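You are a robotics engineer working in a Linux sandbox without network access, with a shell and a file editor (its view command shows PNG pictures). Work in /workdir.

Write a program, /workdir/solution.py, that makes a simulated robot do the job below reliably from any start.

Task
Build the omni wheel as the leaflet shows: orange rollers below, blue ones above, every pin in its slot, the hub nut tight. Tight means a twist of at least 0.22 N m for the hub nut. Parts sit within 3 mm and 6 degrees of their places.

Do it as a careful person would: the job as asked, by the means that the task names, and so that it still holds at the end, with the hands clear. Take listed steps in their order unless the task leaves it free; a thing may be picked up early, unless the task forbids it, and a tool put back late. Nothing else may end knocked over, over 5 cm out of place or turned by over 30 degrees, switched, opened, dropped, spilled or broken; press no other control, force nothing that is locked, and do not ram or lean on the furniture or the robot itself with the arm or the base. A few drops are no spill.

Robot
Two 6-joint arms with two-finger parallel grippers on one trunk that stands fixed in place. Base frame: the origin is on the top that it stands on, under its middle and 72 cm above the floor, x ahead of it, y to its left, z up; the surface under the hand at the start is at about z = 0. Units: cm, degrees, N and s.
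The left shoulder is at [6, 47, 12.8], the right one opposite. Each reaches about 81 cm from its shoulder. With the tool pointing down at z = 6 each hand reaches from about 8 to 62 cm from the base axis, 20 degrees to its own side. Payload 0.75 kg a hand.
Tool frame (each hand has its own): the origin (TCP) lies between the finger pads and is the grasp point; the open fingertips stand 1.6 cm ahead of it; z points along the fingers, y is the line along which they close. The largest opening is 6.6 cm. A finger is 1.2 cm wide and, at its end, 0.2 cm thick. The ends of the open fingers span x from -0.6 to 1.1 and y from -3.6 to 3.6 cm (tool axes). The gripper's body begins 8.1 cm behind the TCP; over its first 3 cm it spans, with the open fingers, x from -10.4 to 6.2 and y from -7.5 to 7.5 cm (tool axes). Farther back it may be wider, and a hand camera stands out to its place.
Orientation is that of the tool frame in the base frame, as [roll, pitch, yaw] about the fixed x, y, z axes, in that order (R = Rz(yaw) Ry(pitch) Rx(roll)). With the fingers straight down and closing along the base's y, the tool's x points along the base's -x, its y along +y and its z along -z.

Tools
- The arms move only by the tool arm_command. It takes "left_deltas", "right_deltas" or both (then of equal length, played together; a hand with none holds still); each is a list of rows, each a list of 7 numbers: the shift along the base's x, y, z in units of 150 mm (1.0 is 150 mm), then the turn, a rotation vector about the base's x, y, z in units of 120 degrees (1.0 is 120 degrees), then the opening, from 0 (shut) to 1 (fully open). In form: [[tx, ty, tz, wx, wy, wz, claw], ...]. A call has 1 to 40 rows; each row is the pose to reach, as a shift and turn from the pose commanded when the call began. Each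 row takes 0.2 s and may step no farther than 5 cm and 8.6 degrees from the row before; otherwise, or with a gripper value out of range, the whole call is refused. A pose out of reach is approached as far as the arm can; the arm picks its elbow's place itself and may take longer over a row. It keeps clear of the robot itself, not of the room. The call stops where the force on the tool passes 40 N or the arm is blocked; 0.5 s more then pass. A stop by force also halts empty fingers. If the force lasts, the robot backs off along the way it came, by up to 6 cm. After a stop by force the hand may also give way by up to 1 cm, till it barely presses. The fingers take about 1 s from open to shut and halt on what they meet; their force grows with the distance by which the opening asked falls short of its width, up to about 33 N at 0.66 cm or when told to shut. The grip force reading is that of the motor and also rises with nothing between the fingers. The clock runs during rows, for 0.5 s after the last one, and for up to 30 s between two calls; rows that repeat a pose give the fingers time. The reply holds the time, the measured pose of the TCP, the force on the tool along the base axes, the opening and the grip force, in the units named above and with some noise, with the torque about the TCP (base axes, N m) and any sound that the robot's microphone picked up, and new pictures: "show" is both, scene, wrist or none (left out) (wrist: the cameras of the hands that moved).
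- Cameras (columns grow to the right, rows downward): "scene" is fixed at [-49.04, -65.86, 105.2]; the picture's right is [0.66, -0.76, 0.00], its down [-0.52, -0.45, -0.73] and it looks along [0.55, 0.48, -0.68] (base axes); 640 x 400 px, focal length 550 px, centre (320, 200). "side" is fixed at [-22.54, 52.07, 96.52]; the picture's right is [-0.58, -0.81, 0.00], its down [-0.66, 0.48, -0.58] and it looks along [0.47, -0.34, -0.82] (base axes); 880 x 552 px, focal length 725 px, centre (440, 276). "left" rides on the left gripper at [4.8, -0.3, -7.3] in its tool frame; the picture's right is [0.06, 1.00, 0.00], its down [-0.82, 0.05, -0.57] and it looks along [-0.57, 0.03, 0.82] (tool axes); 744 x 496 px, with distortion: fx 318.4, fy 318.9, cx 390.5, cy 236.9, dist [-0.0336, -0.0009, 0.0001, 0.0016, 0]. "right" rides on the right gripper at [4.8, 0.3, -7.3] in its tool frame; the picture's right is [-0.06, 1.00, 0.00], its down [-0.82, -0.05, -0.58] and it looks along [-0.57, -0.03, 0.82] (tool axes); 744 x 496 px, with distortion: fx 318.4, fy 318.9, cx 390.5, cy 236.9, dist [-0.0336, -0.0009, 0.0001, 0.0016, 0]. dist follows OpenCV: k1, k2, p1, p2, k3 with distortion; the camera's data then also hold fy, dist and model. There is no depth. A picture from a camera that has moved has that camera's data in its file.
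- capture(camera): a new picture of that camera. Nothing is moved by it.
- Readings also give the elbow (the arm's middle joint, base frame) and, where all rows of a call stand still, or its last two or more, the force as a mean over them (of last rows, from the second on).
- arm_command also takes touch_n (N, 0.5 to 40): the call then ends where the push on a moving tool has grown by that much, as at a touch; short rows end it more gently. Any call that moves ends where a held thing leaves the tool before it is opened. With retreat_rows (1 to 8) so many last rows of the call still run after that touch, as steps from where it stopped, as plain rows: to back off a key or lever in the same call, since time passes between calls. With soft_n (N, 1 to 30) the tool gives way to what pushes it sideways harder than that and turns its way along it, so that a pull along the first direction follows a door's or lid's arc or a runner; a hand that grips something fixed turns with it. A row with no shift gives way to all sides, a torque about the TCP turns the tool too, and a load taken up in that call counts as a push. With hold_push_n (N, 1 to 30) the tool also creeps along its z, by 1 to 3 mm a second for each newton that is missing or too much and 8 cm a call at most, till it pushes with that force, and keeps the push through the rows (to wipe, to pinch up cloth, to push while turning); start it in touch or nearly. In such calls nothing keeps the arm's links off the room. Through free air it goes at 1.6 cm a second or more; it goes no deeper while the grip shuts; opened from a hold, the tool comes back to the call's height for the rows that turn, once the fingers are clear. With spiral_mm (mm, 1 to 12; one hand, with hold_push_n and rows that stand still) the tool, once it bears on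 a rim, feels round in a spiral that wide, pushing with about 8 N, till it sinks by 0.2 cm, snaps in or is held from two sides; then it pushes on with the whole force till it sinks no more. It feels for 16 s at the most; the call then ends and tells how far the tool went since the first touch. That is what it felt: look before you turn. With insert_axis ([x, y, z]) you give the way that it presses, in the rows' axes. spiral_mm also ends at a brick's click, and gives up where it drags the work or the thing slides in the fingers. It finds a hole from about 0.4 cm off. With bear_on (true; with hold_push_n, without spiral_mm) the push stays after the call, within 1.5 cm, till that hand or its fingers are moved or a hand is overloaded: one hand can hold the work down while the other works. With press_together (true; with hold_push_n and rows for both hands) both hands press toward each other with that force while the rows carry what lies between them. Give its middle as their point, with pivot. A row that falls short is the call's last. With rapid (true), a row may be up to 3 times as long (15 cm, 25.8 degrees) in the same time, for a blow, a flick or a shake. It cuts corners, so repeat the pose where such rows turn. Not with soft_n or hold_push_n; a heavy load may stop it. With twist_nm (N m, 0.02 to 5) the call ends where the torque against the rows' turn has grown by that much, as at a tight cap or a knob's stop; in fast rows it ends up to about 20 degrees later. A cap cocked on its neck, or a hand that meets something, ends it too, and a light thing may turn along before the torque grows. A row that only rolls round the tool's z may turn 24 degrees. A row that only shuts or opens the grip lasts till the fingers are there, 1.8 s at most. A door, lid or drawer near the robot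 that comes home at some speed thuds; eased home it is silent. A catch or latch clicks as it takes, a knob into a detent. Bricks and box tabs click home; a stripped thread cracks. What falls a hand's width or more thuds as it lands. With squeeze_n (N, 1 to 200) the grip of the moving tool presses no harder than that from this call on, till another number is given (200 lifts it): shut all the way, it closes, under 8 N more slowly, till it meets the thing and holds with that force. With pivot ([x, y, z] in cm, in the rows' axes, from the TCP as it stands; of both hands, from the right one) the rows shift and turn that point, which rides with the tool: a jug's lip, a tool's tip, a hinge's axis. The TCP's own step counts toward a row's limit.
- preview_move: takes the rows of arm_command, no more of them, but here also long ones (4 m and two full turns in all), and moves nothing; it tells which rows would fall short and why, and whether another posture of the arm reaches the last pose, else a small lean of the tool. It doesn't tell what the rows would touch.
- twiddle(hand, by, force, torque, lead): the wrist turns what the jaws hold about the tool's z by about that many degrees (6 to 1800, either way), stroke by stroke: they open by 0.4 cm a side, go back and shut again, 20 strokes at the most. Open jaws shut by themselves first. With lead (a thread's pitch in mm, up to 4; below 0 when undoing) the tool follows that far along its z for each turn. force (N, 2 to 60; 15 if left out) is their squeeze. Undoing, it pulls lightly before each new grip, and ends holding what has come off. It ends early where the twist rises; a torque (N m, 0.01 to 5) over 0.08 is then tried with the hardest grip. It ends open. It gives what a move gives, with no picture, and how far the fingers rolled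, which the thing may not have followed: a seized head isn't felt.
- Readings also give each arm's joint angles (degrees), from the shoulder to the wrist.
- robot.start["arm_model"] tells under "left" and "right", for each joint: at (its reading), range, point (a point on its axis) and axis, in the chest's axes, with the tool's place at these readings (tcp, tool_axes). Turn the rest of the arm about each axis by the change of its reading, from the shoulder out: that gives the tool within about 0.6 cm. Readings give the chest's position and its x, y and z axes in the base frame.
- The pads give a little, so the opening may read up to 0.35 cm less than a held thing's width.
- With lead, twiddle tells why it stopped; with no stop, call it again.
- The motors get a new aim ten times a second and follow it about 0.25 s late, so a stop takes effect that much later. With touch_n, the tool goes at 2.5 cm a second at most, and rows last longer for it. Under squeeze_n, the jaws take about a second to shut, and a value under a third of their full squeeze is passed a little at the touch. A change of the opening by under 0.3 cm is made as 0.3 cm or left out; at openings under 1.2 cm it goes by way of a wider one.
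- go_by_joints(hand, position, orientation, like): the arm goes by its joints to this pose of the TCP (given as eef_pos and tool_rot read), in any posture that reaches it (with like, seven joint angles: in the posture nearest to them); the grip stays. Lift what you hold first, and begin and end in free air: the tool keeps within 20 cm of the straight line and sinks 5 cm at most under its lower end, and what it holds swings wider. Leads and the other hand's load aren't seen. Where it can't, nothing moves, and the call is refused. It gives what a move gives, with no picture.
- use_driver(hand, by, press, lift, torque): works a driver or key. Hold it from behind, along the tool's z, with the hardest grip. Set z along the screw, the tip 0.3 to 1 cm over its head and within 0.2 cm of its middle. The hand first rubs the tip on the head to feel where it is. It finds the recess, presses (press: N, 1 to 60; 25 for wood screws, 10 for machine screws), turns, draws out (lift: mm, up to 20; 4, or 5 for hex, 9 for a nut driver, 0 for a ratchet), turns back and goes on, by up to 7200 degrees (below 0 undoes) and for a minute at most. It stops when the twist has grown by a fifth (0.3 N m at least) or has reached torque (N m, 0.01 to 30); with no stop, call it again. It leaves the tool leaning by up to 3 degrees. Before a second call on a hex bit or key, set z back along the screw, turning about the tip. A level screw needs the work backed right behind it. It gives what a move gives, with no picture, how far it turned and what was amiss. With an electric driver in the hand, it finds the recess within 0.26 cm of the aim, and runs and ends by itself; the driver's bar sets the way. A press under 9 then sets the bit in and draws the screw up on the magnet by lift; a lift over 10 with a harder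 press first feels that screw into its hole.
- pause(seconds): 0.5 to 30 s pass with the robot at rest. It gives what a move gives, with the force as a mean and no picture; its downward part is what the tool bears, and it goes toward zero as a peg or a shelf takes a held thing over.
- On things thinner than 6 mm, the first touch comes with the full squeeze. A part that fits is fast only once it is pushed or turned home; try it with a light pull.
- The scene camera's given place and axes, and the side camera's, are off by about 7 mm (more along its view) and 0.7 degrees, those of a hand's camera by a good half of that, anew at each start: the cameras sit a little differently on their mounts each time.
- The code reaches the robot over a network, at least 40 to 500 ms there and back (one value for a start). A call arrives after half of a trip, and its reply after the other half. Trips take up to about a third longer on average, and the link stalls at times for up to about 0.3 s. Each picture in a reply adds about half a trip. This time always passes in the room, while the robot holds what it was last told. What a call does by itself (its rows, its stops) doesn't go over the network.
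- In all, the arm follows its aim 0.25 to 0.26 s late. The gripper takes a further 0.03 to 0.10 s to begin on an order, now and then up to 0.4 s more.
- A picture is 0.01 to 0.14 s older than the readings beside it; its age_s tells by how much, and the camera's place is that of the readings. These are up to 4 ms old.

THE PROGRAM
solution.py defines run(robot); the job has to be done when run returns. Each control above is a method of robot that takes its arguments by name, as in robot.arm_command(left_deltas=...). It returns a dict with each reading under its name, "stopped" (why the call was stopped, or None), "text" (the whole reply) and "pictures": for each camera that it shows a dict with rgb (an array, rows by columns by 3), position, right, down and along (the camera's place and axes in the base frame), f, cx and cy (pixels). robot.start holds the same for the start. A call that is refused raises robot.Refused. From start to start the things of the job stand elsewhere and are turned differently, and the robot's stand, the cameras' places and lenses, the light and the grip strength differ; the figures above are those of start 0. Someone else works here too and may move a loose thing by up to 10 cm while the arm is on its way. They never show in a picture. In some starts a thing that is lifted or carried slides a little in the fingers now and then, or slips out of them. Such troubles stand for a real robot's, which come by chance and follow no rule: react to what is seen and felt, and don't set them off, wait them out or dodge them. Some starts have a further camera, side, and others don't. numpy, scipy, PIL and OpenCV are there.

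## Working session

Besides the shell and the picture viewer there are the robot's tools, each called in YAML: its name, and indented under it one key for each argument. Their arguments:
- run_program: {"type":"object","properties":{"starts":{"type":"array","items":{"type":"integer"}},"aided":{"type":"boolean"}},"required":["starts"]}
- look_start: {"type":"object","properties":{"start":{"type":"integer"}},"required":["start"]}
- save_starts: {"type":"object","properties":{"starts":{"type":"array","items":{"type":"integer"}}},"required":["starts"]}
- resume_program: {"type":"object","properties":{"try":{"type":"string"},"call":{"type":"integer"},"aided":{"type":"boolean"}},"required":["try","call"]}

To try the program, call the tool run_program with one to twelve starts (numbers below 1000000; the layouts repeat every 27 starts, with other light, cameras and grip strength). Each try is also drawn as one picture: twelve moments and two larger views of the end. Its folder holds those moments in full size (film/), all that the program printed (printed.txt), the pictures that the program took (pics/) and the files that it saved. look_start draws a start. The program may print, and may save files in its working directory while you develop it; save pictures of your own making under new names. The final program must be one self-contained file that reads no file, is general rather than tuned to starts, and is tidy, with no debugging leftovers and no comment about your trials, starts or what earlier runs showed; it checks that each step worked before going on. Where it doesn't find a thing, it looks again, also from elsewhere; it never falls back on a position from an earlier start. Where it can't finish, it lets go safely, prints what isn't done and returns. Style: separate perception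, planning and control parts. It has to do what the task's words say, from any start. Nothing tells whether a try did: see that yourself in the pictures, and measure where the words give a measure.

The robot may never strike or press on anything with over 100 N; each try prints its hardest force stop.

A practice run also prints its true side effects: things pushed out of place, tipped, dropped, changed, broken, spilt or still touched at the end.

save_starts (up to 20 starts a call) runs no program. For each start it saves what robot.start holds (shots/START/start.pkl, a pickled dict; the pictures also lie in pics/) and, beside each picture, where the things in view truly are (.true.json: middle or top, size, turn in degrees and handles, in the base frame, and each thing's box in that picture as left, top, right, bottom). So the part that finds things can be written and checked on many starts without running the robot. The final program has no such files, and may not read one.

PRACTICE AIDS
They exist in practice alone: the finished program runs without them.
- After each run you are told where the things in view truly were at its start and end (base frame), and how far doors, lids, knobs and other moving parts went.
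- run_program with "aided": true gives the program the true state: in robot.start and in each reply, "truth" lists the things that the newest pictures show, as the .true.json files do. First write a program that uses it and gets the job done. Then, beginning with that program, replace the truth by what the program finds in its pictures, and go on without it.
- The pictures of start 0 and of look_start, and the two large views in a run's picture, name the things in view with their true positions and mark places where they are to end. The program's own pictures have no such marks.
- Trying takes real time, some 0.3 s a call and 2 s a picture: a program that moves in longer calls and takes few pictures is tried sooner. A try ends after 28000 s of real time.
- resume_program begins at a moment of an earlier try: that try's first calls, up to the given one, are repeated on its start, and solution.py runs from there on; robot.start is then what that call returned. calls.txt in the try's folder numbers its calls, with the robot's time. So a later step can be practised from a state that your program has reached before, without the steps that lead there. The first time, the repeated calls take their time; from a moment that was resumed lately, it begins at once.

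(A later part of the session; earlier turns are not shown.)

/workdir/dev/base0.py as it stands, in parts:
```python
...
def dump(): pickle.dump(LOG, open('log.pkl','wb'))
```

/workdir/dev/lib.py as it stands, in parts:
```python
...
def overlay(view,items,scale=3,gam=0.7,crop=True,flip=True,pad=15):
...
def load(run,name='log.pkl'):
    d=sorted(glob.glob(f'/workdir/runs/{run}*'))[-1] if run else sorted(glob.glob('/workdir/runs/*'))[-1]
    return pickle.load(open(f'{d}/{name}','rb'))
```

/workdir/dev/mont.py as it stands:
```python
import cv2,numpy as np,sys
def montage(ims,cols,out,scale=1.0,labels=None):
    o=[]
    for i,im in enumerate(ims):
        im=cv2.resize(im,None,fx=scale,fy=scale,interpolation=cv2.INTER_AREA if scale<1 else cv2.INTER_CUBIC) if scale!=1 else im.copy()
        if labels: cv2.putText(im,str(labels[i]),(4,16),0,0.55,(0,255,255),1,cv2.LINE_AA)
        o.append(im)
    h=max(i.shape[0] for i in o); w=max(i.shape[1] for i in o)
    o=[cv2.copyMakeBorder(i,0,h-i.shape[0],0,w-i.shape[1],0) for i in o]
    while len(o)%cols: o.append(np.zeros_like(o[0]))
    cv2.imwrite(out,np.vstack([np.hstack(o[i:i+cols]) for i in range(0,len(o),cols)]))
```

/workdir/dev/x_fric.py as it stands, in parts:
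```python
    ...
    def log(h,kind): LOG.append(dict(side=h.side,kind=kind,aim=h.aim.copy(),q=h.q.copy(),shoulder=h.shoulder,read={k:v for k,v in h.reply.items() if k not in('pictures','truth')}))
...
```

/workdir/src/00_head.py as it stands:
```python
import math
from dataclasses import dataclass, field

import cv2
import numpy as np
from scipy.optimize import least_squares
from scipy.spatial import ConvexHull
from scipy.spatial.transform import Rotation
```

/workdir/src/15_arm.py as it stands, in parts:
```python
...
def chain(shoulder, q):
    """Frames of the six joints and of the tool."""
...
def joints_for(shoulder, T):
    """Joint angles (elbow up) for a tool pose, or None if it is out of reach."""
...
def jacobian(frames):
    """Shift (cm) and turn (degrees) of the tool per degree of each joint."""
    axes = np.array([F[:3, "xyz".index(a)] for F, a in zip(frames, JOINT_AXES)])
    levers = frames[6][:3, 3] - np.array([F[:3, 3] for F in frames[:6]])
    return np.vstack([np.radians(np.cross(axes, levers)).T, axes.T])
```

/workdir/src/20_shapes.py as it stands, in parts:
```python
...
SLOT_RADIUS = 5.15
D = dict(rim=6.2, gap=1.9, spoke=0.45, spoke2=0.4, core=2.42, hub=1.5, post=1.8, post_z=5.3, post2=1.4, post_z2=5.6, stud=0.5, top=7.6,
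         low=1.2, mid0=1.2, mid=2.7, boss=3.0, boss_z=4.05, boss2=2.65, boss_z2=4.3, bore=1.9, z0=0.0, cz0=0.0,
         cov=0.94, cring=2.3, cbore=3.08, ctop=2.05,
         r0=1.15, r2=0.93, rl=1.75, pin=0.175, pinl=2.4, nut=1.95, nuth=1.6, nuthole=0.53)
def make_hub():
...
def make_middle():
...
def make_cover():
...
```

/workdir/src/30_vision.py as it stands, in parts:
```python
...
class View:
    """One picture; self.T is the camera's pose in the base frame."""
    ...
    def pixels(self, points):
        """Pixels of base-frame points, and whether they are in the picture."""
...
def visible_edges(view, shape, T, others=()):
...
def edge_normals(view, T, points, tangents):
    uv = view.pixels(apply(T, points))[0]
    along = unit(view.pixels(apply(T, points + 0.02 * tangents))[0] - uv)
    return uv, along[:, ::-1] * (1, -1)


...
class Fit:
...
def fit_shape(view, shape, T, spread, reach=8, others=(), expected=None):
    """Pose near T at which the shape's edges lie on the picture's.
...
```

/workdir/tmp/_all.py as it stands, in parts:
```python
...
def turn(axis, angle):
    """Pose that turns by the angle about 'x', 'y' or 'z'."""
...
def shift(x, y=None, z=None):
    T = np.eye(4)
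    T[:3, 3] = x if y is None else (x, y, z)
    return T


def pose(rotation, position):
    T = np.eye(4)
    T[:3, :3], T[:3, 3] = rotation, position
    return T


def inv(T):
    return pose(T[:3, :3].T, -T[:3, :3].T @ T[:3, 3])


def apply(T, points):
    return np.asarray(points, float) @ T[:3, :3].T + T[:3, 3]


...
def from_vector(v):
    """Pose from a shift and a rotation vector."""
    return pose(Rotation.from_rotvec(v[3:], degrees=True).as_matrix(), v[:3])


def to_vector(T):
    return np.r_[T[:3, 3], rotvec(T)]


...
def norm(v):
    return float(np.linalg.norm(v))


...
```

```bash
cd /workdir && cat > dev/t7.py <<'EOF'
from lib import *
L=load('007_start0')
def tq(l):
    s=l['side']; r=l['read']; F=np.array(r.get(s+'_mean force',r[s+'_ft_force'])); M=np.array(r[s+'_wrist_torque'])
    J=jacobian(chain(l['shoulder'],l['q'])); 
    return np.degrees(J[:3].T@F)/100+J[3:].T@M
for side in ('left',):
  for l in [l for l in L if l['side']==side][:75]:
    print(f"{l['kind']:6s}",l['q'].round(1),(l['aim']-l['q']),tq(l))
EOF
python3 dev/t7.py
```

```text
start  [-41.9  12.7  74.8  -0.   93.1 -41.9] [0. 0. 0. 0. 0. 0.] [-0.41 -0.29 -0.18 -0.18  0.03 -0.01]
gbj    [-30.3 -25.  113.   -0.1  92.9 -30.5] [ 0.23 -1.36  0.21  0.1   0.32  0.43] [-0.22 -0.13 -2.73 -0.26 -1.86 -0.03]
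big    [-44.4 -10.5 115.7  -3.2  86.7 -36.4] [-0.1  -0.    0.01 -0.08 -0.29 -0.01] [ 0.14 -0.85 -0.85  0.17  0.46 -0.  ]
pause  [-44.4 -10.5 115.8  -3.2  86.6 -36.4] [-0.09 -0.02 -0.05 -0.07 -0.22 -0.01] [ 0.14 -0.74 -0.54  0.19  0.52  0.02]
pause  [-44.4 -10.4 115.9  -3.2  86.6 -36.4] [-0.07 -0.1  -0.12 -0.06 -0.21 -0.01] [ 0.13 -0.62 -0.26  0.16  0.51 -0.01]
stair  [-44.5 -10.4 115.9  -3.2  86.6 -36.4] [-0.07 -0.59 -0.32 -0.17 -0.32 -0.13] [0.27 0.57 1.62 0.41 0.74 0.01]
stair  [-44.6 -10.4 115.8  -3.3  86.4 -36.4] [-0.06 -1.06 -0.53 -0.17 -0.24 -0.25] [0.12 0.8  0.97 0.22 0.31 0.02]
stair  [-44.6 -10.5 115.7  -3.6  86.3 -36.8] [-0.16 -1.48 -0.57  0.02 -0.25  0.03] [ 0.02  1.21  0.81  0.22 -0.07  0.06]
stair  [-44.7 -10.8 115.7  -3.7  86.2 -36.8] [-0.15 -1.63 -0.76  0.01 -0.28 -0.09] [ 0.25  1.56  1.11  0.35 -0.14 -0.02]
stair  [-44.7 -11.4 115.3  -3.9  85.9 -36.7] [-0.24 -1.51 -0.64  0.11 -0.08 -0.31] [ 0.07  1.3   0.53  0.16 -0.37  0.  ]
stair  [-44.7 -11.7 115.2  -4.   85.8 -36.7] [-0.3  -1.69 -0.68  0.12 -0.12 -0.43] [ 0.3   1.82  1.32  0.41 -0.29  0.02]
stair  [-45.2 -12.1 114.9  -3.9  85.8 -37.2] [ 0.11 -1.78 -0.59 -0.09 -0.23 -0.05] [ 0.11  1.55  1.15  0.07 -0.31  0.02]
stair  [-45.1 -12.2 114.8  -4.   85.7 -37. ] [ 0.04 -1.18 -0.34  0.08 -0.   -0.13] [ 0.06  0.43 -0.84  0.02 -0.72 -0.04]
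stair  [-44.9 -12.3 114.8  -4.   85.6 -36.9] [-0.04 -0.68 -0.15  0.21  0.19 -0.11] [-0.19 -0.22 -1.81 -0.19 -0.86 -0.04]
stair  [-44.8 -12.2 114.9  -4.   85.7 -36.8] [-0.06 -0.24  0.01  0.3   0.21 -0.09] [-0.13 -0.6  -1.15 -0.19 -0.45 -0.04]
stair  [-44.7 -12.2 115.2  -3.9  85.7 -36.8] [-0.06  0.25 -0.08  0.31  0.32  0.03] [-0.14 -0.92 -1.2  -0.21 -0.12 -0.02]
stair  [-44.7 -11.7 115.4  -3.5  85.8 -36.7] [ 0.02  0.21 -0.05  0.01  0.37  0.05] [-0.29 -0.91 -0.79 -0.17 -0.09  0.  ]
stair  [-44.6 -11.1 115.5  -3.5  86.1 -36.7] [0.01 0.09 0.05 0.11 0.19 0.17] [-0.12 -0.91 -0.8  -0.22 -0.13 -0.02]
stair  [-44.6 -10.6 115.7  -3.4  86.1 -36.4] [ 0.12  0.05  0.05  0.14  0.31 -0.01] [-0.01 -0.99 -0.76 -0.07  0.02 -0.02]
stair  [-44.4 -10.1 116.   -3.4  86.1 -36.2] [-0.02  0.07 -0.09  0.22  0.43 -0.09] [-0.31 -0.85 -1.11 -0.39 -0.2   0.01]
stair  [-44.3  -9.7 116.2  -3.4  86.3 -36.2] [ 0.    0.14 -0.01  0.35  0.34  0.03] [ 0.06 -1.06 -1.38 -0.11 -0.3  -0.02]
stair  [-44.3  -9.  116.3  -2.9  86.5 -36. ] [ 0.08 -0.09  0.07 -0.06  0.25 -0.05] [ 0.12 -0.76 -0.39  0.05  0.02 -0.  ]
stair  [-44.2  -8.6 116.4  -2.9  86.7 -36. ] [ 0.07 -0.05  0.19  0.05  0.2   0.07] [-0.28 -0.88 -1.26 -0.39 -0.31 -0.03]
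big    [-66.1  33.2  60.5   9.4  83.7  85.3] [-0.21 -0.65 -0.16  0.17 -0.18  0.09] [ 0.72  1.42  3.8  -0.12  2.83 -0.04]
mid    [-65.7  33.4  60.9   9.4  84.1  84.6] [ 0.04 -0.34 -0.12  0.    0.32 -0.34] [-0.25 -1.32 -0.88  0.04 -0.23  0.01]
mid    [-66.6  33.7  62.7   8.8  82.9  84.7] [-0.15 -0.55  0.37 -0.01 -0.43  0.13] [ 0.11 -1.75 -1.33  0.22 -0.1   0.01]
big    [-52.6  -5.8 115.5 -11.8  75.1 130.1] [ 0.29 -1.68 -0.03 -0.29  0.19  0.48] [ 0.13  0.08 -2.66 -0.21 -1.51 -0.01]
mid    [-53.6  -5.8 117.1 -11.9  76.  133. ] [-0.19 -1.27  0.18 -0.15  0.26 -0.04] [ 0.44 -0.24 -2.44  0.03 -1.6  -0.04]
mid    [-52.   -6.4 115.1 -11.7  75.2 130.9] [-0.07 -1.77 -0.79  0.23 -0.12 -0.5 ] [-0.15  1.66  1.08  0.03 -0.09  0.  ]
big    [-52.   23.   69.6  -1.8  76.7 -14.9] [ 0.06 -0.22 -0.78  0.02 -0.1  -0.25] [ 0.04  1.24  4.    0.    2.84 -0.03]
pause  [-52.   23.   69.5  -1.7  76.7 -14.9] [ 0.08 -0.25 -0.67 -0.07 -0.09 -0.25] [-0.14  0.83  3.42 -0.07  2.52  0.  ]
pause  [-52.   23.1  69.3  -1.7  76.7 -14.9] [ 0.09 -0.36 -0.48 -0.07 -0.09 -0.25] [-0.04  0.43  2.51 -0.02  1.95 -0.  ]
stair  [-52.   23.2  69.3  -1.7  76.5 -15. ] [ 0.01  0.   -0.72  0.04 -0.02 -0.27] [ 0.23 -0.38  1.24  0.05  1.37  0.  ]
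stair  [-52.1  24.   69.   -1.7  76.4 -15.5] [-0.06 -0.28 -0.67  0.12 -0.02  0.11] [-0.09  1.75  4.4  -0.05  2.68 -0.02]
stair  [-52.1  24.3  69.   -1.7  76.4 -15.5] [-0.1  -0.15 -0.82  0.24 -0.14 -0.01] [ 0.39  1.21  3.54  0.13  2.57 -0.02]
stair  [-52.1  24.8  68.9  -1.7  76.1 -15.5] [-0.18 -0.14 -0.97  0.35 -0.01 -0.13] [0.19 1.49 4.21 0.1  3.03 0.07]
stair  [-52.3  25.4  68.5  -1.2  76.1 -15.8] [-0.04 -0.26 -0.74 -0.07 -0.1   0.05] [-0.1   1.13  3.94 -0.03  2.83  0.02]
stair  [-52.4  25.8  68.2  -1.2  76.1 -15.8] [-0.1  -0.23 -0.71  0.04 -0.21 -0.07] [0.26 0.74 3.3  0.12 2.61 0.01]
stair  [-52.5  26.4  68.1  -1.2  75.9 -15.8] [-0.08 -0.28 -0.76  0.15 -0.14 -0.19] [-0.08  1.28  4.06 -0.04  2.94 -0.02]
stair  [-52.5  26.4  68.1  -1.2  75.9 -15.8] [ 0.02 -0.76 -0.53  0.05 -0.01 -0.07] [-0.2   1.55  3.11 -0.09  1.73 -0.  ]
stair  [-52.5  26.4  68.   -1.2  76.2 -15.8] [ 0.1  -1.27 -0.26 -0.06 -0.21  0.05] [-0.27  0.41  0.2  -0.15  0.06 -0.  ]
stair  [-52.5  26.4  68.   -1.2  76.2 -15.8] [ 0.19 -1.74 -0.05 -0.16 -0.1   0.17] [-0.28 -0.24 -1.49 -0.19 -1.31 -0.04]
stair  [-52.3  26.4  68.2  -1.5  76.2 -15.7] [ 0.12 -2.2  -0.01  0.05  0.04  0.19] [ 0.41 -0.68 -3.68  0.13 -2.81 -0.01]
stair  [-52.3  26.3  68.2  -1.5  76.3 -15.7] [ 0.21 -2.63  0.14 -0.06  0.04  0.31] [ 0.57 -0.77 -4.08  0.23 -3.28 -0.04]
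stair  [-52.2  26.1  68.3  -1.5  76.8 -15.6] [ 0.18 -2.9   0.27 -0.17 -0.33  0.33] [ 0.06  0.88 -2.06  0.02 -2.32  0.01]
stair  [-52.   25.5  68.7  -1.8  76.8 -15.4] [ 0.04 -2.76  0.11  0.02 -0.2   0.25] [-0.02 -0.2  -3.81  0.04 -3.11  0.05]
stair  [-52.   25.2  68.7  -1.8  76.9 -15.4] [ 0.14 -2.95  0.3  -0.09 -0.19  0.37] [-0.01  0.39 -2.92  0.04 -2.84 -0.02]
stair  [-52.   24.5  69.2  -1.8  77.  -14.9] [ 0.2  -2.71  0.01 -0.17 -0.18 -0.01] [-0.32 -0.82 -4.54 -0.2  -3.31 -0.01]
stair  [-51.7  23.8  69.7  -2.2  77.  -14.7] [ 0.02 -2.5  -0.25  0.1  -0.03 -0.09] [-0.43 -0.61 -4.31 -0.17 -3.2  -0.04]
stair  [-51.6  23.5  69.8  -2.2  77.1 -14.7] [ 0.05 -2.68 -0.14  0.01 -0.01  0.03] [-0.49  0.79 -2.46 -0.12 -2.62  0.02]
big    [-63.3  10.7  97.5  -1.4  71.1  34. ] [-0.02 -2.31  0.16  0.02 -0.14  0.18] [ 0.18 -0.16 -3.17  0.06 -2.37  0.01]
mid    [-63.3   9.3  97.5  -2.   70.1  32.7] [ 0.01 -1.95 -0.91 -0.07  0.01 -0.09] [ 0.21  1.83  0.39  0.2  -0.46  0.05]
mid    [-63.6   9.4  99.3  -0.7  73.1  34.4] [-0.02  0.03 -0.27 -0.05  0.31  0.1 ] [ 0.09 -1.29 -0.94  0.12 -0.22  0.  ]
big    [ -27.8   -9.1  121.     7.4   62.4 -150.4] [ 0.08 -1.73 -0.01  0.4  -0.02 -0.42] [-0.23 -0.09 -3.19  0.03 -1.88 -0.02]
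mid    [ -27.7  -11.1  121.1    7.6   62.7 -150. ] [-0.01 -1.62 -0.12  0.02  0.38 -0.02] [-0.28  0.08 -2.84  0.16 -2.17  0.04]
mid    [ -28.5  -11.2  120.9    6.4   61.8 -151.1] [ 0.05 -1.04 -0.66  0.01 -0.03  0.19] [0.07 0.99 0.82 0.04 0.24 0.02]
big    [-31.7 -18.8 127.7  -9.4  66.2  -4.3] [-0.14 -1.27 -0.14 -0.05  0.27  0.04] [ 0.4   0.07 -2.79  0.08 -1.87  0.01]
pause  [-31.7 -18.9 127.9  -9.4  66.2  -4.3] [-0.13 -1.18 -0.25 -0.04  0.27  0.04] [ 0.41 -0.   -2.69  0.06 -1.76 -0.01]
pause  [-31.8 -19.  128.   -9.4  66.2  -4.3] [-0.07 -1.1  -0.37 -0.07  0.27  0.04] [ 0.3   0.11 -2.09  0.05 -1.47  0.02]
stair  [-31.8 -19.1 128.   -9.5  66.6  -4.2] [-0.   -1.48 -0.57  0.12 -0.01  0.06] [ 0.08  1.28  0.71  0.01 -0.72 -0.05]
stair  [-31.8 -19.6 127.9  -9.3  66.6  -4.2] [ 0.1  -1.44 -0.71  0.03  0.08  0.18] [-0.15  1.18  0.28 -0.17 -0.47 -0.06]
stair  [-31.8 -20.2 127.8  -9.2  66.6  -3.9] [ 0.18 -1.32 -0.83  0.03  0.2   0.  ] [-0.05  1.12  0.45 -0.15 -0.58 -0.06]
stair  [-31.7 -20.8 127.6  -9.   66.8  -3.9] [ 0.2  -1.2  -0.82 -0.04  0.13  0.12] [ 0.03  1.19  0.43 -0.01 -0.45 -0.02]
stair  [-31.7 -21.2 127.2  -8.9  67.1  -3.9] [ 0.26 -1.26 -0.62 -0.06 -0.05  0.24] [ 0.26  1.02 -0.    0.06 -0.45 -0.04]
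stair  [-31.5 -21.5 127.   -8.9  67.4  -3.9] [ 0.16 -1.46 -0.64  0.05 -0.23  0.36] [-0.25  1.41  1.09 -0.17 -0.53 -0.04]
stair  [-31.3 -22.  126.9  -8.8  67.4  -3.8] [ 0.08 -1.43 -0.73  0.08 -0.1   0.38] [ 0.    1.58  0.88 -0.   -0.72 -0.04]
stair  [-31.5 -22.1 126.9  -8.7  67.3  -3.9] [ 0.18 -0.87 -0.51 -0.14 -0.1   0.36] [ 0.06  0.4  -0.24  0.05 -0.3   0.01]
stair  [-31.5 -22.1 126.8  -8.9  67.3  -3.9] [ 0.09 -0.41 -0.26 -0.05 -0.25  0.24] [-0.07  0.01 -0.85 -0.08 -0.44  0.02]
stair  [-31.5 -22.1 126.9  -8.9  67.1  -3.8] [ 0.    0.09 -0.1  -0.14 -0.15  0.02] [ 0.07 -1.11 -1.46  0.03  0.12  0.05]
stair  [-31.6 -21.5 127.1  -9.1  66.9  -3.9] [ 0.01 -0.03 -0.08 -0.05 -0.07  0.  ] [-0.1  -0.66 -0.69 -0.15 -0.13 -0.02]
stair  [-31.7 -21.1 127.3  -9.3  66.8  -3.9] [-0.    0.05 -0.1   0.03 -0.1  -0.12] [ 0.09 -0.82 -0.54 -0.05  0.43 -0.04]
stair  [-31.9 -20.7 127.4  -9.2  66.8  -4.1] [ 0.13  0.15  0.03 -0.16 -0.22 -0.04] [ 0.15 -1.   -1.39 -0.07 -0.01  0.  ]
stair  [-31.8 -20.  127.5  -9.5  66.7  -4. ] [-0.05 -0.06  0.14  0.04 -0.25 -0.26] [ 0.02 -0.9  -1.02 -0.05  0.14  0.01]
stair  [-32.1 -19.8 127.8  -9.3  66.5  -4.7] [ 0.15  0.18  0.   -0.27 -0.17  0.32] [-0.22 -0.89 -1.1  -0.23  0.2   0.03]
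stair  [-32.  -19.2 128.   -9.6  66.5  -4.5] [-0.03  0.07  0.05 -0.07 -0.28  0.  ] [-0.46 -1.05 -0.89 -0.3   0.39  0.05]
```

```bash
cd /workdir && cat > dev/t7.py <<'EOF'
from lib import *
for run in ('007_start0','007_start2'):
  L=load(run)
  for side in ('left','right'):
    S=[l for l in L if l['side']==side]
    rows=[]
    for a,b in zip(S,S[1:]):
        if b['kind'] in('pause','gbj'): continue
        d=b['q']-a['q']; way=np.where(np.abs(d)>[.15,.25,.15,.3,.3,.3],np.sign(d),0)
        rows.append((b,way))
    def model(x,b,way):
        T=chain(b['shoulder'],b['aim'])[6]; T=shift(x[:3])@T@from_vector(np.r_[0,0,0,x[3:6]])
        qc=joints_for(b['shoulder'],T); F=chain(b['shoulder'],b['q']); r=math.hypot(*(F[4][:2,3]-b['shoulder'][:2]))
        u=(r-40)/10
        lead=np.array([way[0]*x[6], (x[7]+x[8]*u) if way[1]>0 else (x[9]+x[10]*u), x[11] if way[2]>0 else x[12], way[3]*x[13], way[4]*x[14]+x[16], way[5]*x[15]])
        return (qc-b['q']-lead)*(way!=0)
    x=least_squares(lambda x:np.concatenate([model(x,*r) for r in rows]+[x[:3]*(3 if side=='left' else 0.3),[x[16]*3]]),np.zeros(17),loss='soft_l1',f_scale=.2).x
    E=np.array([model(x,*r) for r in rows]); n=np.array([r[1]!=0 for r in rows]).sum(0)
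    print(run,side,'off',x[:6],'pan',x[6:7],'lift dn',x[7:9],'up',x[9:11],'bend',x[11:13],'wr',x[13:17],'rms',np.sqrt((E**2).sum(0)/n))
EOF
python3 dev/t7.py
```

```text
007_start0 left off [ 0.   -0.   -0.04  0.01  0.03  0.06] pan [0.06] lift dn [-0.07 -0.14] up [-2.18 -0.56] bend [-0.02 -0.62] wr [ 0.09  0.15  0.11 -0.01] rms [0.11 0.17 0.21 0.15 0.18 0.22]
007_start0 right off [-0.07 -0.11  0.67 -0.84 -0.73  0.07] pan [0.08] lift dn [-0.09 -0.17] up [-2.02 -0.5 ] bend [ 0.   -0.68] wr [0.07 0.13 0.2  0.  ] rms [0.11 0.15 0.29 0.14 0.27 0.18]
007_start2 left off [ 0.01 -0.   -0.02 -0.    0.05 -0.  ] pan [0.12] lift dn [-0.02 -0.15] up [-2.1  -0.48] bend [-0.06 -0.74] wr [0.12 0.2  0.12 0.07] rms [0.12 0.23 0.19 0.18 0.2  0.19]
007_start2 right off [ 0.01 -0.03  0.67 -0.89 -0.63  0.07] pan [0.1] lift dn [-0.06 -0.2 ] up [-1.99 -0.53] bend [-0.01 -0.6 ] wr [ 0.09  0.16  0.15 -0.02] rms [0.13 0.12 0.26 0.14 0.24 0.2 ]
```

```bash
cd /workdir && cat dev/t2.py | head -70; python3 - <<'EOF'
import pickle
L=pickle.load(open('runs/006_start0/log.pkl','rb'))
print(L[0]['thing']); print(L[9]['thing']); print(L[22]['thing']); print({k:v for k,v in L[0]['pic'].items() if k!='rgb'})
EOF
```

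```text
from lib import *
import lib
L=load('003')
def search(v,shape,T0,n=60,sp=[.7,.7,.5,2,2,3]):
    rng=np.random.default_rng(0); best=None
    for i in range(n):
        T=T0@from_vector(rng.normal(size=6)*sp)
        f=fit_shape(v,shape,T,[1,1,1,4,4,5],reach=12)
        if best is None or f.support*f.count**.3>best.support*best.count**.3: best=f
    return fit_shape(v,shape,best.T,[1,1,1,4,4,5],reach=4)
jobs={'hub':(make_hub,shift(29.7,8.5,-.3)@turn('y',-4)@turn('z',-167),range(4,9),'hub gap spoke core post post_z post2 post_z2 stud'),
 'mid':(make_middle,shift(40,52.3,-.6)@turn('y',-3)@turn('z',-65),range(9,13),'spoke2 z0 low mid0 mid boss boss_z boss2 bore boss_z2'),
 'cov':(make_cover,shift(22.2,-35.8,0)@turn('z',-20),range(13,16),'spoke2 cz0 cov cring cbore ctop'),
 'rol':(make_roller,shift(35.9,-23.5,1.15)@turn('z',162),range(16,19),'r2 rl pin pinl'),
 'nut':(make_nut,shift(12.4,-16,0),range(19,20),'nuthole')}
for name in sys.argv[1:]:
    mk,T0,idx,pars=jobs[name]
    V=[View(L[i]['pic']) for i in idx]; shape=mk()
    P=[search(v,shape,T0).T for v in V]
    def ev():
        s=mk(); F=[fit_shape(v,s,T,[1,1,1,6,6,6],reach=4) for v,T in zip(V,P)]
        return np.mean([f.support for f in F]),F
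    best,F=ev(); print(name,best)
    for steps in ([-.1,-.05,.05,.1],[-.1,-.05,.05,.1],[-.04,-.02,.02,.04],[-.04,-.02,.02,.04]):
        for k in pars.split():
            v0=D[k]; bv=v0
            for d in steps:
                D[k]=v0+d
                try: s,F2=ev()
                except Exception: continue
                if s>best: best,bv,F=s,D[k],F2
            D[k]=bv; P=[f.T for f in F]
        print(round(best,3),{k:round(D[k],2) for k in pars.split()})
    shape=mk()
    for f in F: print(f.T[:3,3],Rotation.from_matrix(f.T[:3,:3]).as_euler('xyz',degrees=True),round(f.support,2),f.count)
    montage([overlay(v,[(shape,T)],gam=.5,scale=6 if name in('rol','nut') else 3) for v,T in zip(V,P)],3 if len(V)!=4 else 2,f'/workdir/tmp/{name}.jpg',0.8)
{'name': 'wheel hub', 'centre': [30.4, 8.0, 4.0], 'size': [11.8, 12.4, 7.6], 'yaw': -170.0, 'tilt': 0, 'foot_top_z': [0.2, 7.8]}
{'name': 'middle plate', 'centre': [40.2, 53.3, 2.2], 'size': [12.4, 12.4, 4.3], 'yaw': -69.0, 'tilt': 0, 'foot_top_z': [0.0, 4.3]}
{'name': 'cover plate', 'centre': [22.5, -36.1, 1.1], 'size': [12.4, 11.8, 2.1], 'yaw': -20.0, 'tilt': 0, 'foot_top_z': [0.0, 2.1]}
{'position': array([24.77, 12.43, 20.75]), 'right': array([0.7597, 0.6101, 0.2247]), 'down': array([ 0.4048, -0.7143,  0.5709]), 'along': array([ 0.5089, -0.3428, -0.7897]), 'f': 318.4, 'cx': 390.5, 'cy': 236.9, 'fy': 318.9, 'dist': array([-0.0336, -0.0009,  0.0001,  0.0016,  0.    ]), 'model': 'radial', 'age_s': 0.082}
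```

```bash
cd /workdir && python3 - <<'EOF'
s=open('src/20_shapes.py').read()
s=s.replace("""D = dict(rim=6.2, gap=1.9, spoke=0.45, spoke2=0.4, core=2.42, hub=1.5, post=1.8, post_z=5.3, post2=1.4, post_z2=5.6, stud=0.5, top=7.6,
         low=1.2, mid0=1.2, mid=2.7, boss=3.0, boss_z=4.05, boss2=2.65, boss_z2=4.3, bore=1.9, z0=0.0, cz0=0.0,
         cov=0.94, cring=2.3, cbore=3.08, ctop=2.05,""","""D = dict(rim=6.2, gap=1.9, spoke=0.44, spoke2=0.42, core=2.42, hub=1.5, post=1.8, post_z=5.3, post2=1.4, post_z2=5.6, stud=0.5, top=7.6,
         low=1.15, mid0=1.15, mid=2.68, boss=3.0, boss_z=4.1, boss2=2.67, boss_z2=4.3, bore=1.88, z0=0.05, cz0=0.0,
         cov=1.0, cring=2.3, cbore=3.08, ctop=2.1,""")
open('src/20_shapes.py','w').write(s)
s=open('src/30_vision.py').read()
s+='''

def edge_field(view, blur):
    """For eight directions, how near each pixel is to an edge that runs that way (and no other way)."""
    tones = cv2.GaussianBlur(view.tones, (0, 0), 0.7)
    gx, gy = cv2.Sobel(tones, cv2.CV_32F, 1, 0) / 8, cv2.Sobel(tones, cv2.CV_32F, 0, 1) / 8
    cosine, sine = (gx * gx - gy * gy).sum(2), 2 * (gx * gy).sum(2)
    size = np.hypot(cosine, sine) + 1e-6
    strength = np.clip((np.sqrt(size) - 0.15) / 0.4, 0, 1)
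    disc = cv2.getStructuringElement(cv2.MORPH_ELLIPSE, (2 * round(blur / 2) + 1,) * 2)
    layers = []
    for angle in np.arange(8) * math.pi / 4:
        match = np.clip((cosine * math.cos(angle) + sine * math.sin(angle)) / size, 0, 1) ** 2
        layers.append(cv2.GaussianBlur(cv2.dilate((strength * match).astype(np.float32), disc), (0, 0), blur / 2))
    return np.array(layers) - 0.8 * np.mean(layers, axis=0)


def search_shape(view, shape, T, radius, yaws, spread, others=(), tries=6, step=0.3):
    """Best fit of a shape that stands within the radius of T, at one of the given turns about its z."""
    field_ = edge_field(view, max(1.2, 0.8 * step * view.f[0] / norm(T[:3, 3] - view.eye)))
    n = math.ceil(radius / step)
    grid = np.stack(np.meshgrid(*[np.arange(-n, n + 1) * step] * 2, [0.0]), -1).reshape(-1, 3)
    scores = np.full((len(yaws), 2 * n + 1, 2 * n + 1), -1.0, np.float32)
    for k, yaw in enumerate(yaws):
        turned = T @ turn("z", yaw)
        points, tangents = visible_edges(view, shape, turned, others)
        if len(points) < 20:
            continue
        some = np.linspace(0, len(points) - 1, min(len(points), 140)).astype(int)
        normals = edge_normals(view, turned, points[some], tangents[some])[1]
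        layer = np.round(np.arctan2(normals[:, 1], normals[:, 0]) * 8 / math.pi).astype(int) % 8
        uv, inside = view.pixels((apply(turned, points[some]) + grid[:, None]).reshape(-1, 3))
        u, v = np.clip(np.round(uv), 0, view.size - 1).astype(int).T
        found = field_[np.tile(layer, len(grid)), v, u] * inside
        scores[k] = found.reshape(2 * n + 1, 2 * n + 1, -1).mean(2)
    peaks = np.argwhere((scores == maximum_filter(scores, 3, mode=("wrap", "nearest", "nearest"))) & (scores > 0))
    best = Fit(T, 0.0, 0)
    for k, i, j in sorted(peaks, key=lambda p: -scores[tuple(p)])[:tries]:
        guess = shift(grid[i * (2 * n + 1) + j]) @ T @ turn("z", yaws[k])
        for reach in (10, 6):
            fit = fit_shape(view, shape, guess, spread, reach, others)
            guess = fit.T
        best = max(best, fit, key=lambda f: f.support * min(f.count, 150))
        if best.support > 0.68:
            break
    return best
'''
open('src/30_vision.py','w').write(s)
s=open('src/00_head.py').read()
s=s.replace("from scipy.optimize","from scipy.ndimage import maximum_filter\nfrom scipy.optimize")
open('src/00_head.py','w').write(s)
EOF
cat > dev/t8.py <<'EOF'
from lib import *
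SH={'wheel hub':make_hub(),'middle plate':make_middle(),'cover plate':make_cover()}
out={}
for run in ('006_start0','006_start2','006_start7'):
    L=load(run); res=[]; ims=[]
    for l in L:
        v=View(l['pic']); t=l['thing']; T0=shift(*t['centre'][:2],t['foot_top_z'][0])@turn('z',t['yaw']); t0=time.time()
        f=search_shape(v,SH[l['name']],T0,3.5,np.arange(-30,30,5),[1,1,1.5,4,4,5])
        for i in range(2): f=fit_shape(v,SH[l['name']],f.T,[1,1,1.5,8,8,8],4)
        print(run,l['side'],l['name'][:6],to_vector(inv(T0)@f.T),round(f.support,2),f.count,round(time.time()-t0,2))
        res.append(f.T); ims.append(overlay(v,[(SH[l['name']],f.T)],scale=2))
    out[run]=res
    montage(ims,7,f'/workdir/tmp/{run}.jpg',0.5)
pickle.dump(out,open('/workdir/tmp/fits006.pkl','wb'))
EOF
python3 dev/t8.py
```

```text
006_start0 left wheel  [ 1.3  -0.93 -0.56  0.22 -4.38  2.81] 0.76 708 0.27
006_start0 left wheel  [ 1.11 -0.99 -0.3   0.35 -4.69  2.92] 0.84 646 0.23
006_start0 left wheel  [ 1.53 -0.88 -0.05  0.35 -4.29  2.  ] 0.83 596 0.22
006_start0 left wheel  [ 0.83 -1.42 -0.24  0.13 -4.42  2.98] 0.87 609 0.23
006_start0 left wheel  [ 0.9   0.05  0.06  0.49 -4.43  2.07] 0.8 670 0.31
006_start0 left wheel  [ 0.99  0.13  0.13  0.55 -4.71  2.21] 0.76 700 0.23
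006_start0 left wheel  [ 0.36 -1.18 -0.29  0.39 -4.51  3.36] 0.82 625 0.25
006_start0 left wheel  [ 1.55 -0.69 -0.16  0.49 -4.55  2.34] 0.81 608 0.23
006_start0 left wheel  [ 1.43 -0.3   0.03  0.43 -4.39  1.65] 0.77 657 0.27
006_start0 left middle [ 0.91 -0.82 -0.54 -2.47 -3.71  3.55] 0.79 1185 0.4
006_start0 left middle [ 1.35 -0.94 -0.36 -2.5  -3.61  3.45] 0.79 1224 0.39
006_start0 left middle [ 1.76 -0.54 -0.52 -2.63 -4.11  3.24] 0.81 1180 0.36
006_start0 left middle [ 1.44 -0.33 -0.67 -2.63 -3.96  3.44] 0.8 1194 0.52
006_start0 right wheel  [ 0.6  -0.25  0.31 -2.77 -2.31 -1.45] 0.76 713 0.34
006_start0 right wheel  [ 0.78 -0.27  0.32 -2.18 -2.92 -1.03] 0.79 601 0.32
006_start0 right wheel  [ 0.64 -0.13  0.31 -1.02 -2.4  -1.35] 0.72 633 0.31
006_start0 right wheel  [ 0.49 -0.31  0.28 -2.58 -1.78 -1.3 ] 0.72 723 0.33
006_start0 right wheel  [ 0.61 -0.2   0.22 -2.37 -2.79 -1.01] 0.82 629 0.33
006_start0 right wheel  [ 0.45 -0.1   0.47 -1.1  -2.23 -1.47] 0.79 644 0.32
006_start0 right wheel  [ 0.91 -0.31  0.23 -2.29 -2.92 -0.97] 0.76 611 0.31
006_start0 right wheel  [ 0.51 -0.43  0.51 -2.76 -1.68 -1.27] 0.77 724 0.33
006_start0 right wheel  [ 0.7  -0.42  0.54 -2.74 -2.58 -0.99] 0.73 747 0.33
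006_start0 right cover  [-1.12  0.5   0.06  2.73  2.47 -1.98] 0.78 646 0.32
006_start0 right cover  [-0.42  0.92  0.4   2.67  0.89 -2.36] 0.85 654 0.32
006_start0 right cover  [-0.66  1.03  0.35  2.75  1.14 -1.9 ] 0.86 649 0.23
006_start0 right cover  [-0.99  0.78  0.26  2.58  2.63 -1.88] 0.8 680 0.23
006_start2 left wheel  [ 0.65 -1.03  0.01 -2.03 -5.03  2.43] 0.68 743 0.35
006_start2 left wheel  [ 0.75 -0.79 -0.22 -1.46 -5.27  2.57] 0.74 747 0.25
006_start2 left wheel  [ 0.58 -0.8  -0.12 -1.26 -4.94  2.3 ] 0.75 723 0.27
006_start2 left wheel  [ 0.57 -1.17 -0.31 -0.65 -4.21  3.19] 0.8 594 0.26
006_start2 left wheel  [ 0.26 -0.69 -0.51  0.35 -3.91  2.68] 0.83 602 0.33
006_start2 left wheel  [ 1.   -0.56 -0.65 -0.67 -5.13  3.08] 0.8 693 0.39
006_start2 left wheel  [ 0.28 -0.87 -0.19 -0.66 -3.96  2.79] 0.7 710 0.48
006_start2 left wheel  [ 0.53 -1.11 -0.35 -0.61 -4.4   3.73] 0.76 608 0.24
006_start2 left wheel  [ 0.67 -0.52 -0.41 -0.64 -5.14  2.64] 0.76 724 0.24
006_start2 left middle [-0.06  2.21 -0.39  6.1  -1.48  0.33] 0.64 1249 0.72
006_start2 left middle [ 0.36  2.02 -0.2   5.94 -2.25 -0.12] 0.69 1196 0.43
006_start2 left middle [-0.12  1.29 -0.34  4.28 -0.45  0.88] 0.75 1170 0.4
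006_start2 left middle [ 0.53  1.09  0.02  4.78 -2.59 -0.21] 0.68 1178 0.75
006_start2 right wheel  [ 0.81 -0.93  0.26 -3.03 -1.89  0.72] 0.74 722 0.26
006_start2 right wheel  [ 0.59 -0.25  0.38 -2.68 -1.31  0.49] 0.81 627 0.23
006_start2 right wheel  [ 0.36 -1.22 -0.06 -3.32 -1.48  0.72] 0.74 725 0.24
006_start2 right wheel  [ 0.51 -0.31  0.33 -2.97 -1.53  0.11] 0.76 657 0.24
006_start2 right wheel  [ 0.84 -1.18 -0.15 -3.06 -1.17  0.55] 0.76 699 0.24
006_start2 right wheel  [ 0.6  -0.29  0.26 -3.11 -1.42  0.01] 0.8 617 0.27
006_start2 right wheel  [ 0.43 -0.35  0.19 -3.   -1.18  0.69] 0.84 618 0.26
006_start2 right wheel  [ 0.2  -0.57  0.37 -3.39 -1.56  0.49] 0.76 739 0.27
006_start2 right wheel  [ 0.12 -0.84  0.16 -3.64 -1.43  0.23] 0.78 611 0.23
006_start2 right cover  [ 0.38  0.91  0.5   1.76 -2.92  1.08] 0.81 672 0.24
006_start2 right cover  [ 0.8   0.53  0.54  1.76 -3.18  0.93] 0.82 656 0.22
006_start2 right cover  [ 1.52  0.37  0.4   1.37 -3.49  1.  ] 0.84 657 0.23
006_start2 right cover  [ 1.13  0.77  0.26  0.6  -2.45  0.9 ] 0.74 666 0.24
006_start7 left wheel  [-0.36 -0.5   0.16 -0.81  0.37 -0.74] 0.74 744 0.32
006_start7 left wheel  [-0.39 -0.54  0.19 -0.99  0.19 -0.64] 0.84 704 0.24
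006_start7 left wheel  [-0.33 -0.6   0.04 -1.03  0.33 -0.81] 0.8 606 0.22
006_start7 left wheel  [-0.55 -0.52 -0.01 -1.04  0.33 -1.06] 0.87 624 0.24
006_start7 left wheel  [-0.27 -0.25  0.13 -1.35  0.45 -0.31] 0.78 653 0.26
006_start7 left wheel  [-0.21 -0.24  0.19 -1.11  0.39 -0.1 ] 0.8 650 0.24
006_start7 left wheel  [-0.63 -0.42  0.17 -1.15  0.09 -0.85] 0.82 662 0.26
006_start7 left wheel  [-0.27 -0.65  0.14 -1.22  0.25 -0.67] 0.82 629 0.26
006_start7 left wheel  [-0.5  -0.58  0.25 -1.21 -0.07 -0.54] 0.82 697 0.24
006_start7 left middle [ 0.18  0.06 -0.08 -0.49  1.53  0.31] 0.76 1236 0.38
006_start7 left middle [ 0.05 -0.19 -0.12 -0.29  1.03  0.33] 0.81 1198 0.37
006_start7 left middle [ 0.1  -0.01 -0.07 -0.33  1.3   0.2 ] 0.78 1230 0.4
006_start7 left middle [ 0.03 -0.13 -0.2  -0.29  1.31  0.35] 0.76 1235 0.51
006_start7 right wheel  [ 0.    0.34 -1.01  0.76  0.14 -2.99] 0.7 624 0.32
006_start7 right wheel  [ 0.38 -0.53 -0.79  0.34  1.54 -3.27] 0.7 748 0.33
006_start7 right wheel  [ 0.5  -0.58 -0.84 -0.22  0.7  -2.96] 0.7 692 0.33
006_start7 right wheel  [ 0.35  0.46 -0.82  0.59  0.5  -3.25] 0.75 627 0.34
006_start7 right wheel  [ 0.35 -0.93 -0.72 -0.06  0.83 -3.12] 0.7 732 0.28
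006_start7 right wheel  [-0.95 -0.52 -0.78  0.03  1.96 -3.03] 0.74 669 0.24
006_start7 right wheel  [ 0.42  0.38 -0.79  0.52  0.58 -3.14] 0.73 657 0.23
006_start7 right wheel  [ 0.52  0.33 -0.91  0.88  0.06 -3.18] 0.72 600 0.23
006_start7 right wheel  [-0.72  0.31 -0.95  1.16  1.22 -3.25] 0.76 629 0.23
006_start7 right cover  [ 0.76  0.08 -1.07 -1.17 -1.61 -3.08] 0.73 641 0.22
006_start7 right cover  [ 0.48 -0.87 -1.16 -1.04 -0.47 -2.96] 0.73 653 0.22
006_start7 right cover  [ 0.68 -0.93 -0.83 -1.09 -0.59 -3.18] 0.72 702 0.23
006_start7 right cover  [-0.64 -0.61 -0.95 -0.99 -0.43 -3.1 ] 0.74 679 0.23
```

```bash
cd /workdir && cat > dev/t9.py <<'EOF'
from lib import *
F=pickle.load(open('/workdir/tmp/fits006.pkl','rb'))
def tool(r,s): return pose(Rotation.from_euler('xyz',r[s+'_tool_rot'],degrees=True).as_matrix(),r[s+'_eef_pos'])
def loads(sh,q):
    fr=chain(sh,q); J=jacobian(fr); ax=J[3:].T; g=np.array([0,0,-1.])
    pts=[(fr[2][:3,3],1,0.5),(fr[4][:3,3],2,0.6),(apply(fr[6],[-1.5,0,-11]),5,0.9)]
    t=np.zeros(6)
    for p,last,m in pts:
        for j in range(last+1): t[j]+=m*ax[j]@np.cross(p-fr[j][:3,3],g)
    return t/np.array([1,70,45,8,8,8])
for run in F:
    L=load(run)
    for side in ('left','right'):
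        O=[(l,inv(View(l['pic']).T)@T) for l,T in zip(L,F[run]) if l['side']==side]
        sh=O[0][0]['shoulder']; M0=[inv(chain(sh,l['q'])[6])@View(l['pic']).T for l,_ in O]
        Mn=inv(tool(O[0][0]['read'],side))@View(O[0][0]['pic']).T
        G=[loads(sh,l['q']) for l,_ in O]
        def res(x,model):
            out=[]
            for (l,C),M,g in zip(O,M0,G):
                t=l['thing']; k=0 if l['name']=='wheel hub' else 1
                T0=shift(*t['centre'][:2],t['foot_top_z'][0])@turn('z',t['yaw']+x[18+k])
                q=l['q']+x[:6]+(x[12:18]*g if 's' in model else 0)
                T=chain(sh,q)[6]@from_vector(x[6:12])@M@C
                out.append(to_vector(inv(T0)@T))
            return np.array(out)
        for model in ('','s'):
            x=least_squares(lambda x:np.r_[(res(x,model)/[.1,.1,.1,.3,.3,.2]).ravel(),x[:6]/3,x[6:9]/.4,x[9:12]/.6,x[12:18]/2,x[18:]/.3],np.zeros(20)).x
            print(run,side,model,'off',x[:6],'mount',x[6:12],'sag',x[13:17],'rms',np.sqrt((res(x,model)**2).mean(0)))
        print('   M spread',np.array([to_vector(inv(M0[0])@M) for M in M0]).std(0), to_vector(Mn))
EOF
python3 dev/t9.py
```

```text
006_start0 left  off [-2.19  0.15  0.76  4.5  -2.09 -0.13] mount [-0.15  0.44 -0.65  0.02  0.03 -0.01] sag [-0.  0. -0.  0.] rms [0.15 0.25 0.18 0.29 0.23 0.11]
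006_start0 left s off [-2.25 -1.23  4.73  4.53 -1.91 -0.15] mount [-0.19  0.45 -0.48  0.03  0.04 -0.01] sag [ 1.13 -4.1   0.07  0.9 ] rms [0.14 0.26 0.11 0.16 0.24 0.08]
   M spread [0.06 0.08 0.04 0.03 0.02 0.03] [  4.81  -0.17  -7.27 -28.07 -26.45  83.68]
006_start0 right  off [ 0.91  0.3  -0.2  -2.68  0.1  -0.62] mount [-0.04 -0.14  0.15 -0.31  0.89 -0.02] sag [ 0.  0. -0.  0.] rms [0.07 0.05 0.03 0.23 0.12 0.03]
006_start0 right s off [ 0.92  0.66  0.25 -2.7   0.2  -0.6 ] mount [-0.03 -0.13  0.12 -0.26  0.83 -0.02] sag [-0.16 -0.6  -0.15 -0.23] rms [0.06 0.04 0.03 0.19 0.17 0.03]
   M spread [0.03 0.02 0.03 0.04 0.05 0.03] [  4.79   0.31  -7.29 -26.94 -28.63  90.29]
006_start2 left  off [ 2.1   0.36 -1.32 -4.68  2.86  4.07] mount [-0.28  0.35  0.01  0.14 -0.2   0.16] sag [ 0.  0.  0. -0.] rms [0.13 0.12 0.11 0.12 0.21 0.08]
006_start2 left s off [ 2.13  1.4  -3.6  -4.66  2.94  4.15] mount [-0.26  0.3   0.06  0.19 -0.26  0.17] sag [-0.82  2.15 -0.02  1.18] rms [0.07 0.06 0.04 0.16 0.19 0.08]
   M spread [0.05 0.08 0.05 0.05 0.06 0.04] [  4.9   -0.22  -7.27 -28.14 -26.56  83.62]
006_start2 right  off [-1.05 -0.41  0.44  3.29 -0.33 -1.  ] mount [-0.48 -0.08  0.31 -0.24 -0.02 -0.04] sag [-0. -0. -0.  0.] rms [0.09 0.07 0.08 0.24 0.22 0.05]
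006_start2 right s off [-1.07 -1.16  0.17  3.31 -0.45 -1.07] mount [-0.48 -0.07  0.33 -0.21 -0.03 -0.04] sag [ 0.47  0.54 -0.03 -0.16] rms [0.07 0.05 0.04 0.26 0.17 0.04]
   M spread [0.03 0.02 0.02 0.06 0.06 0.03] [  4.81   0.25  -7.3  -26.86 -28.48  90.23]
006_start7 left  off [ 0.15  1.02 -1.21  0.54  1.33 -0.19] mount [ 0.36 -0.1  -0.04  0.1  -0.3  -0.01] sag [ 0. -0.  0. -0.] rms [0.13 0.06 0.05 0.15 0.14 0.05]
006_start7 left s off [ 0.15  1.17 -1.97  0.54  1.33 -0.18] mount [ 0.36 -0.1  -0.04  0.1  -0.3  -0.01] sag [-0.12  0.77  0.   -0.03] rms [0.13 0.06 0.04 0.16 0.14 0.05]
   M spread [0.15 0.08 0.05 0.05 0.06 0.04] [  4.94  -0.38  -7.35 -28.1  -26.41  83.63]
006_start7 right  off [ 0.58  0.22  0.09 -1.09 -0.49 -2.29] mount [ 0.68  0.35 -0.99 -0.17  0.01 -0.09] sag [ 0. -0. -0. -0.] rms [0.07 0.05 0.06 0.13 0.17 0.05]
006_start7 right s off [ 0.59 -0.13  1.42 -1.09 -0.5  -2.29] mount [ 0.68  0.34 -0.98 -0.18 -0.01 -0.09] sag [ 0.26 -1.31 -0.18  0.13] rms [0.06 0.04 0.04 0.14 0.14 0.04]
   M spread [0.03 0.02 0.02 0.02 0.03 0.03] [  4.65   0.22  -7.14 -26.89 -28.53  90.19]
```

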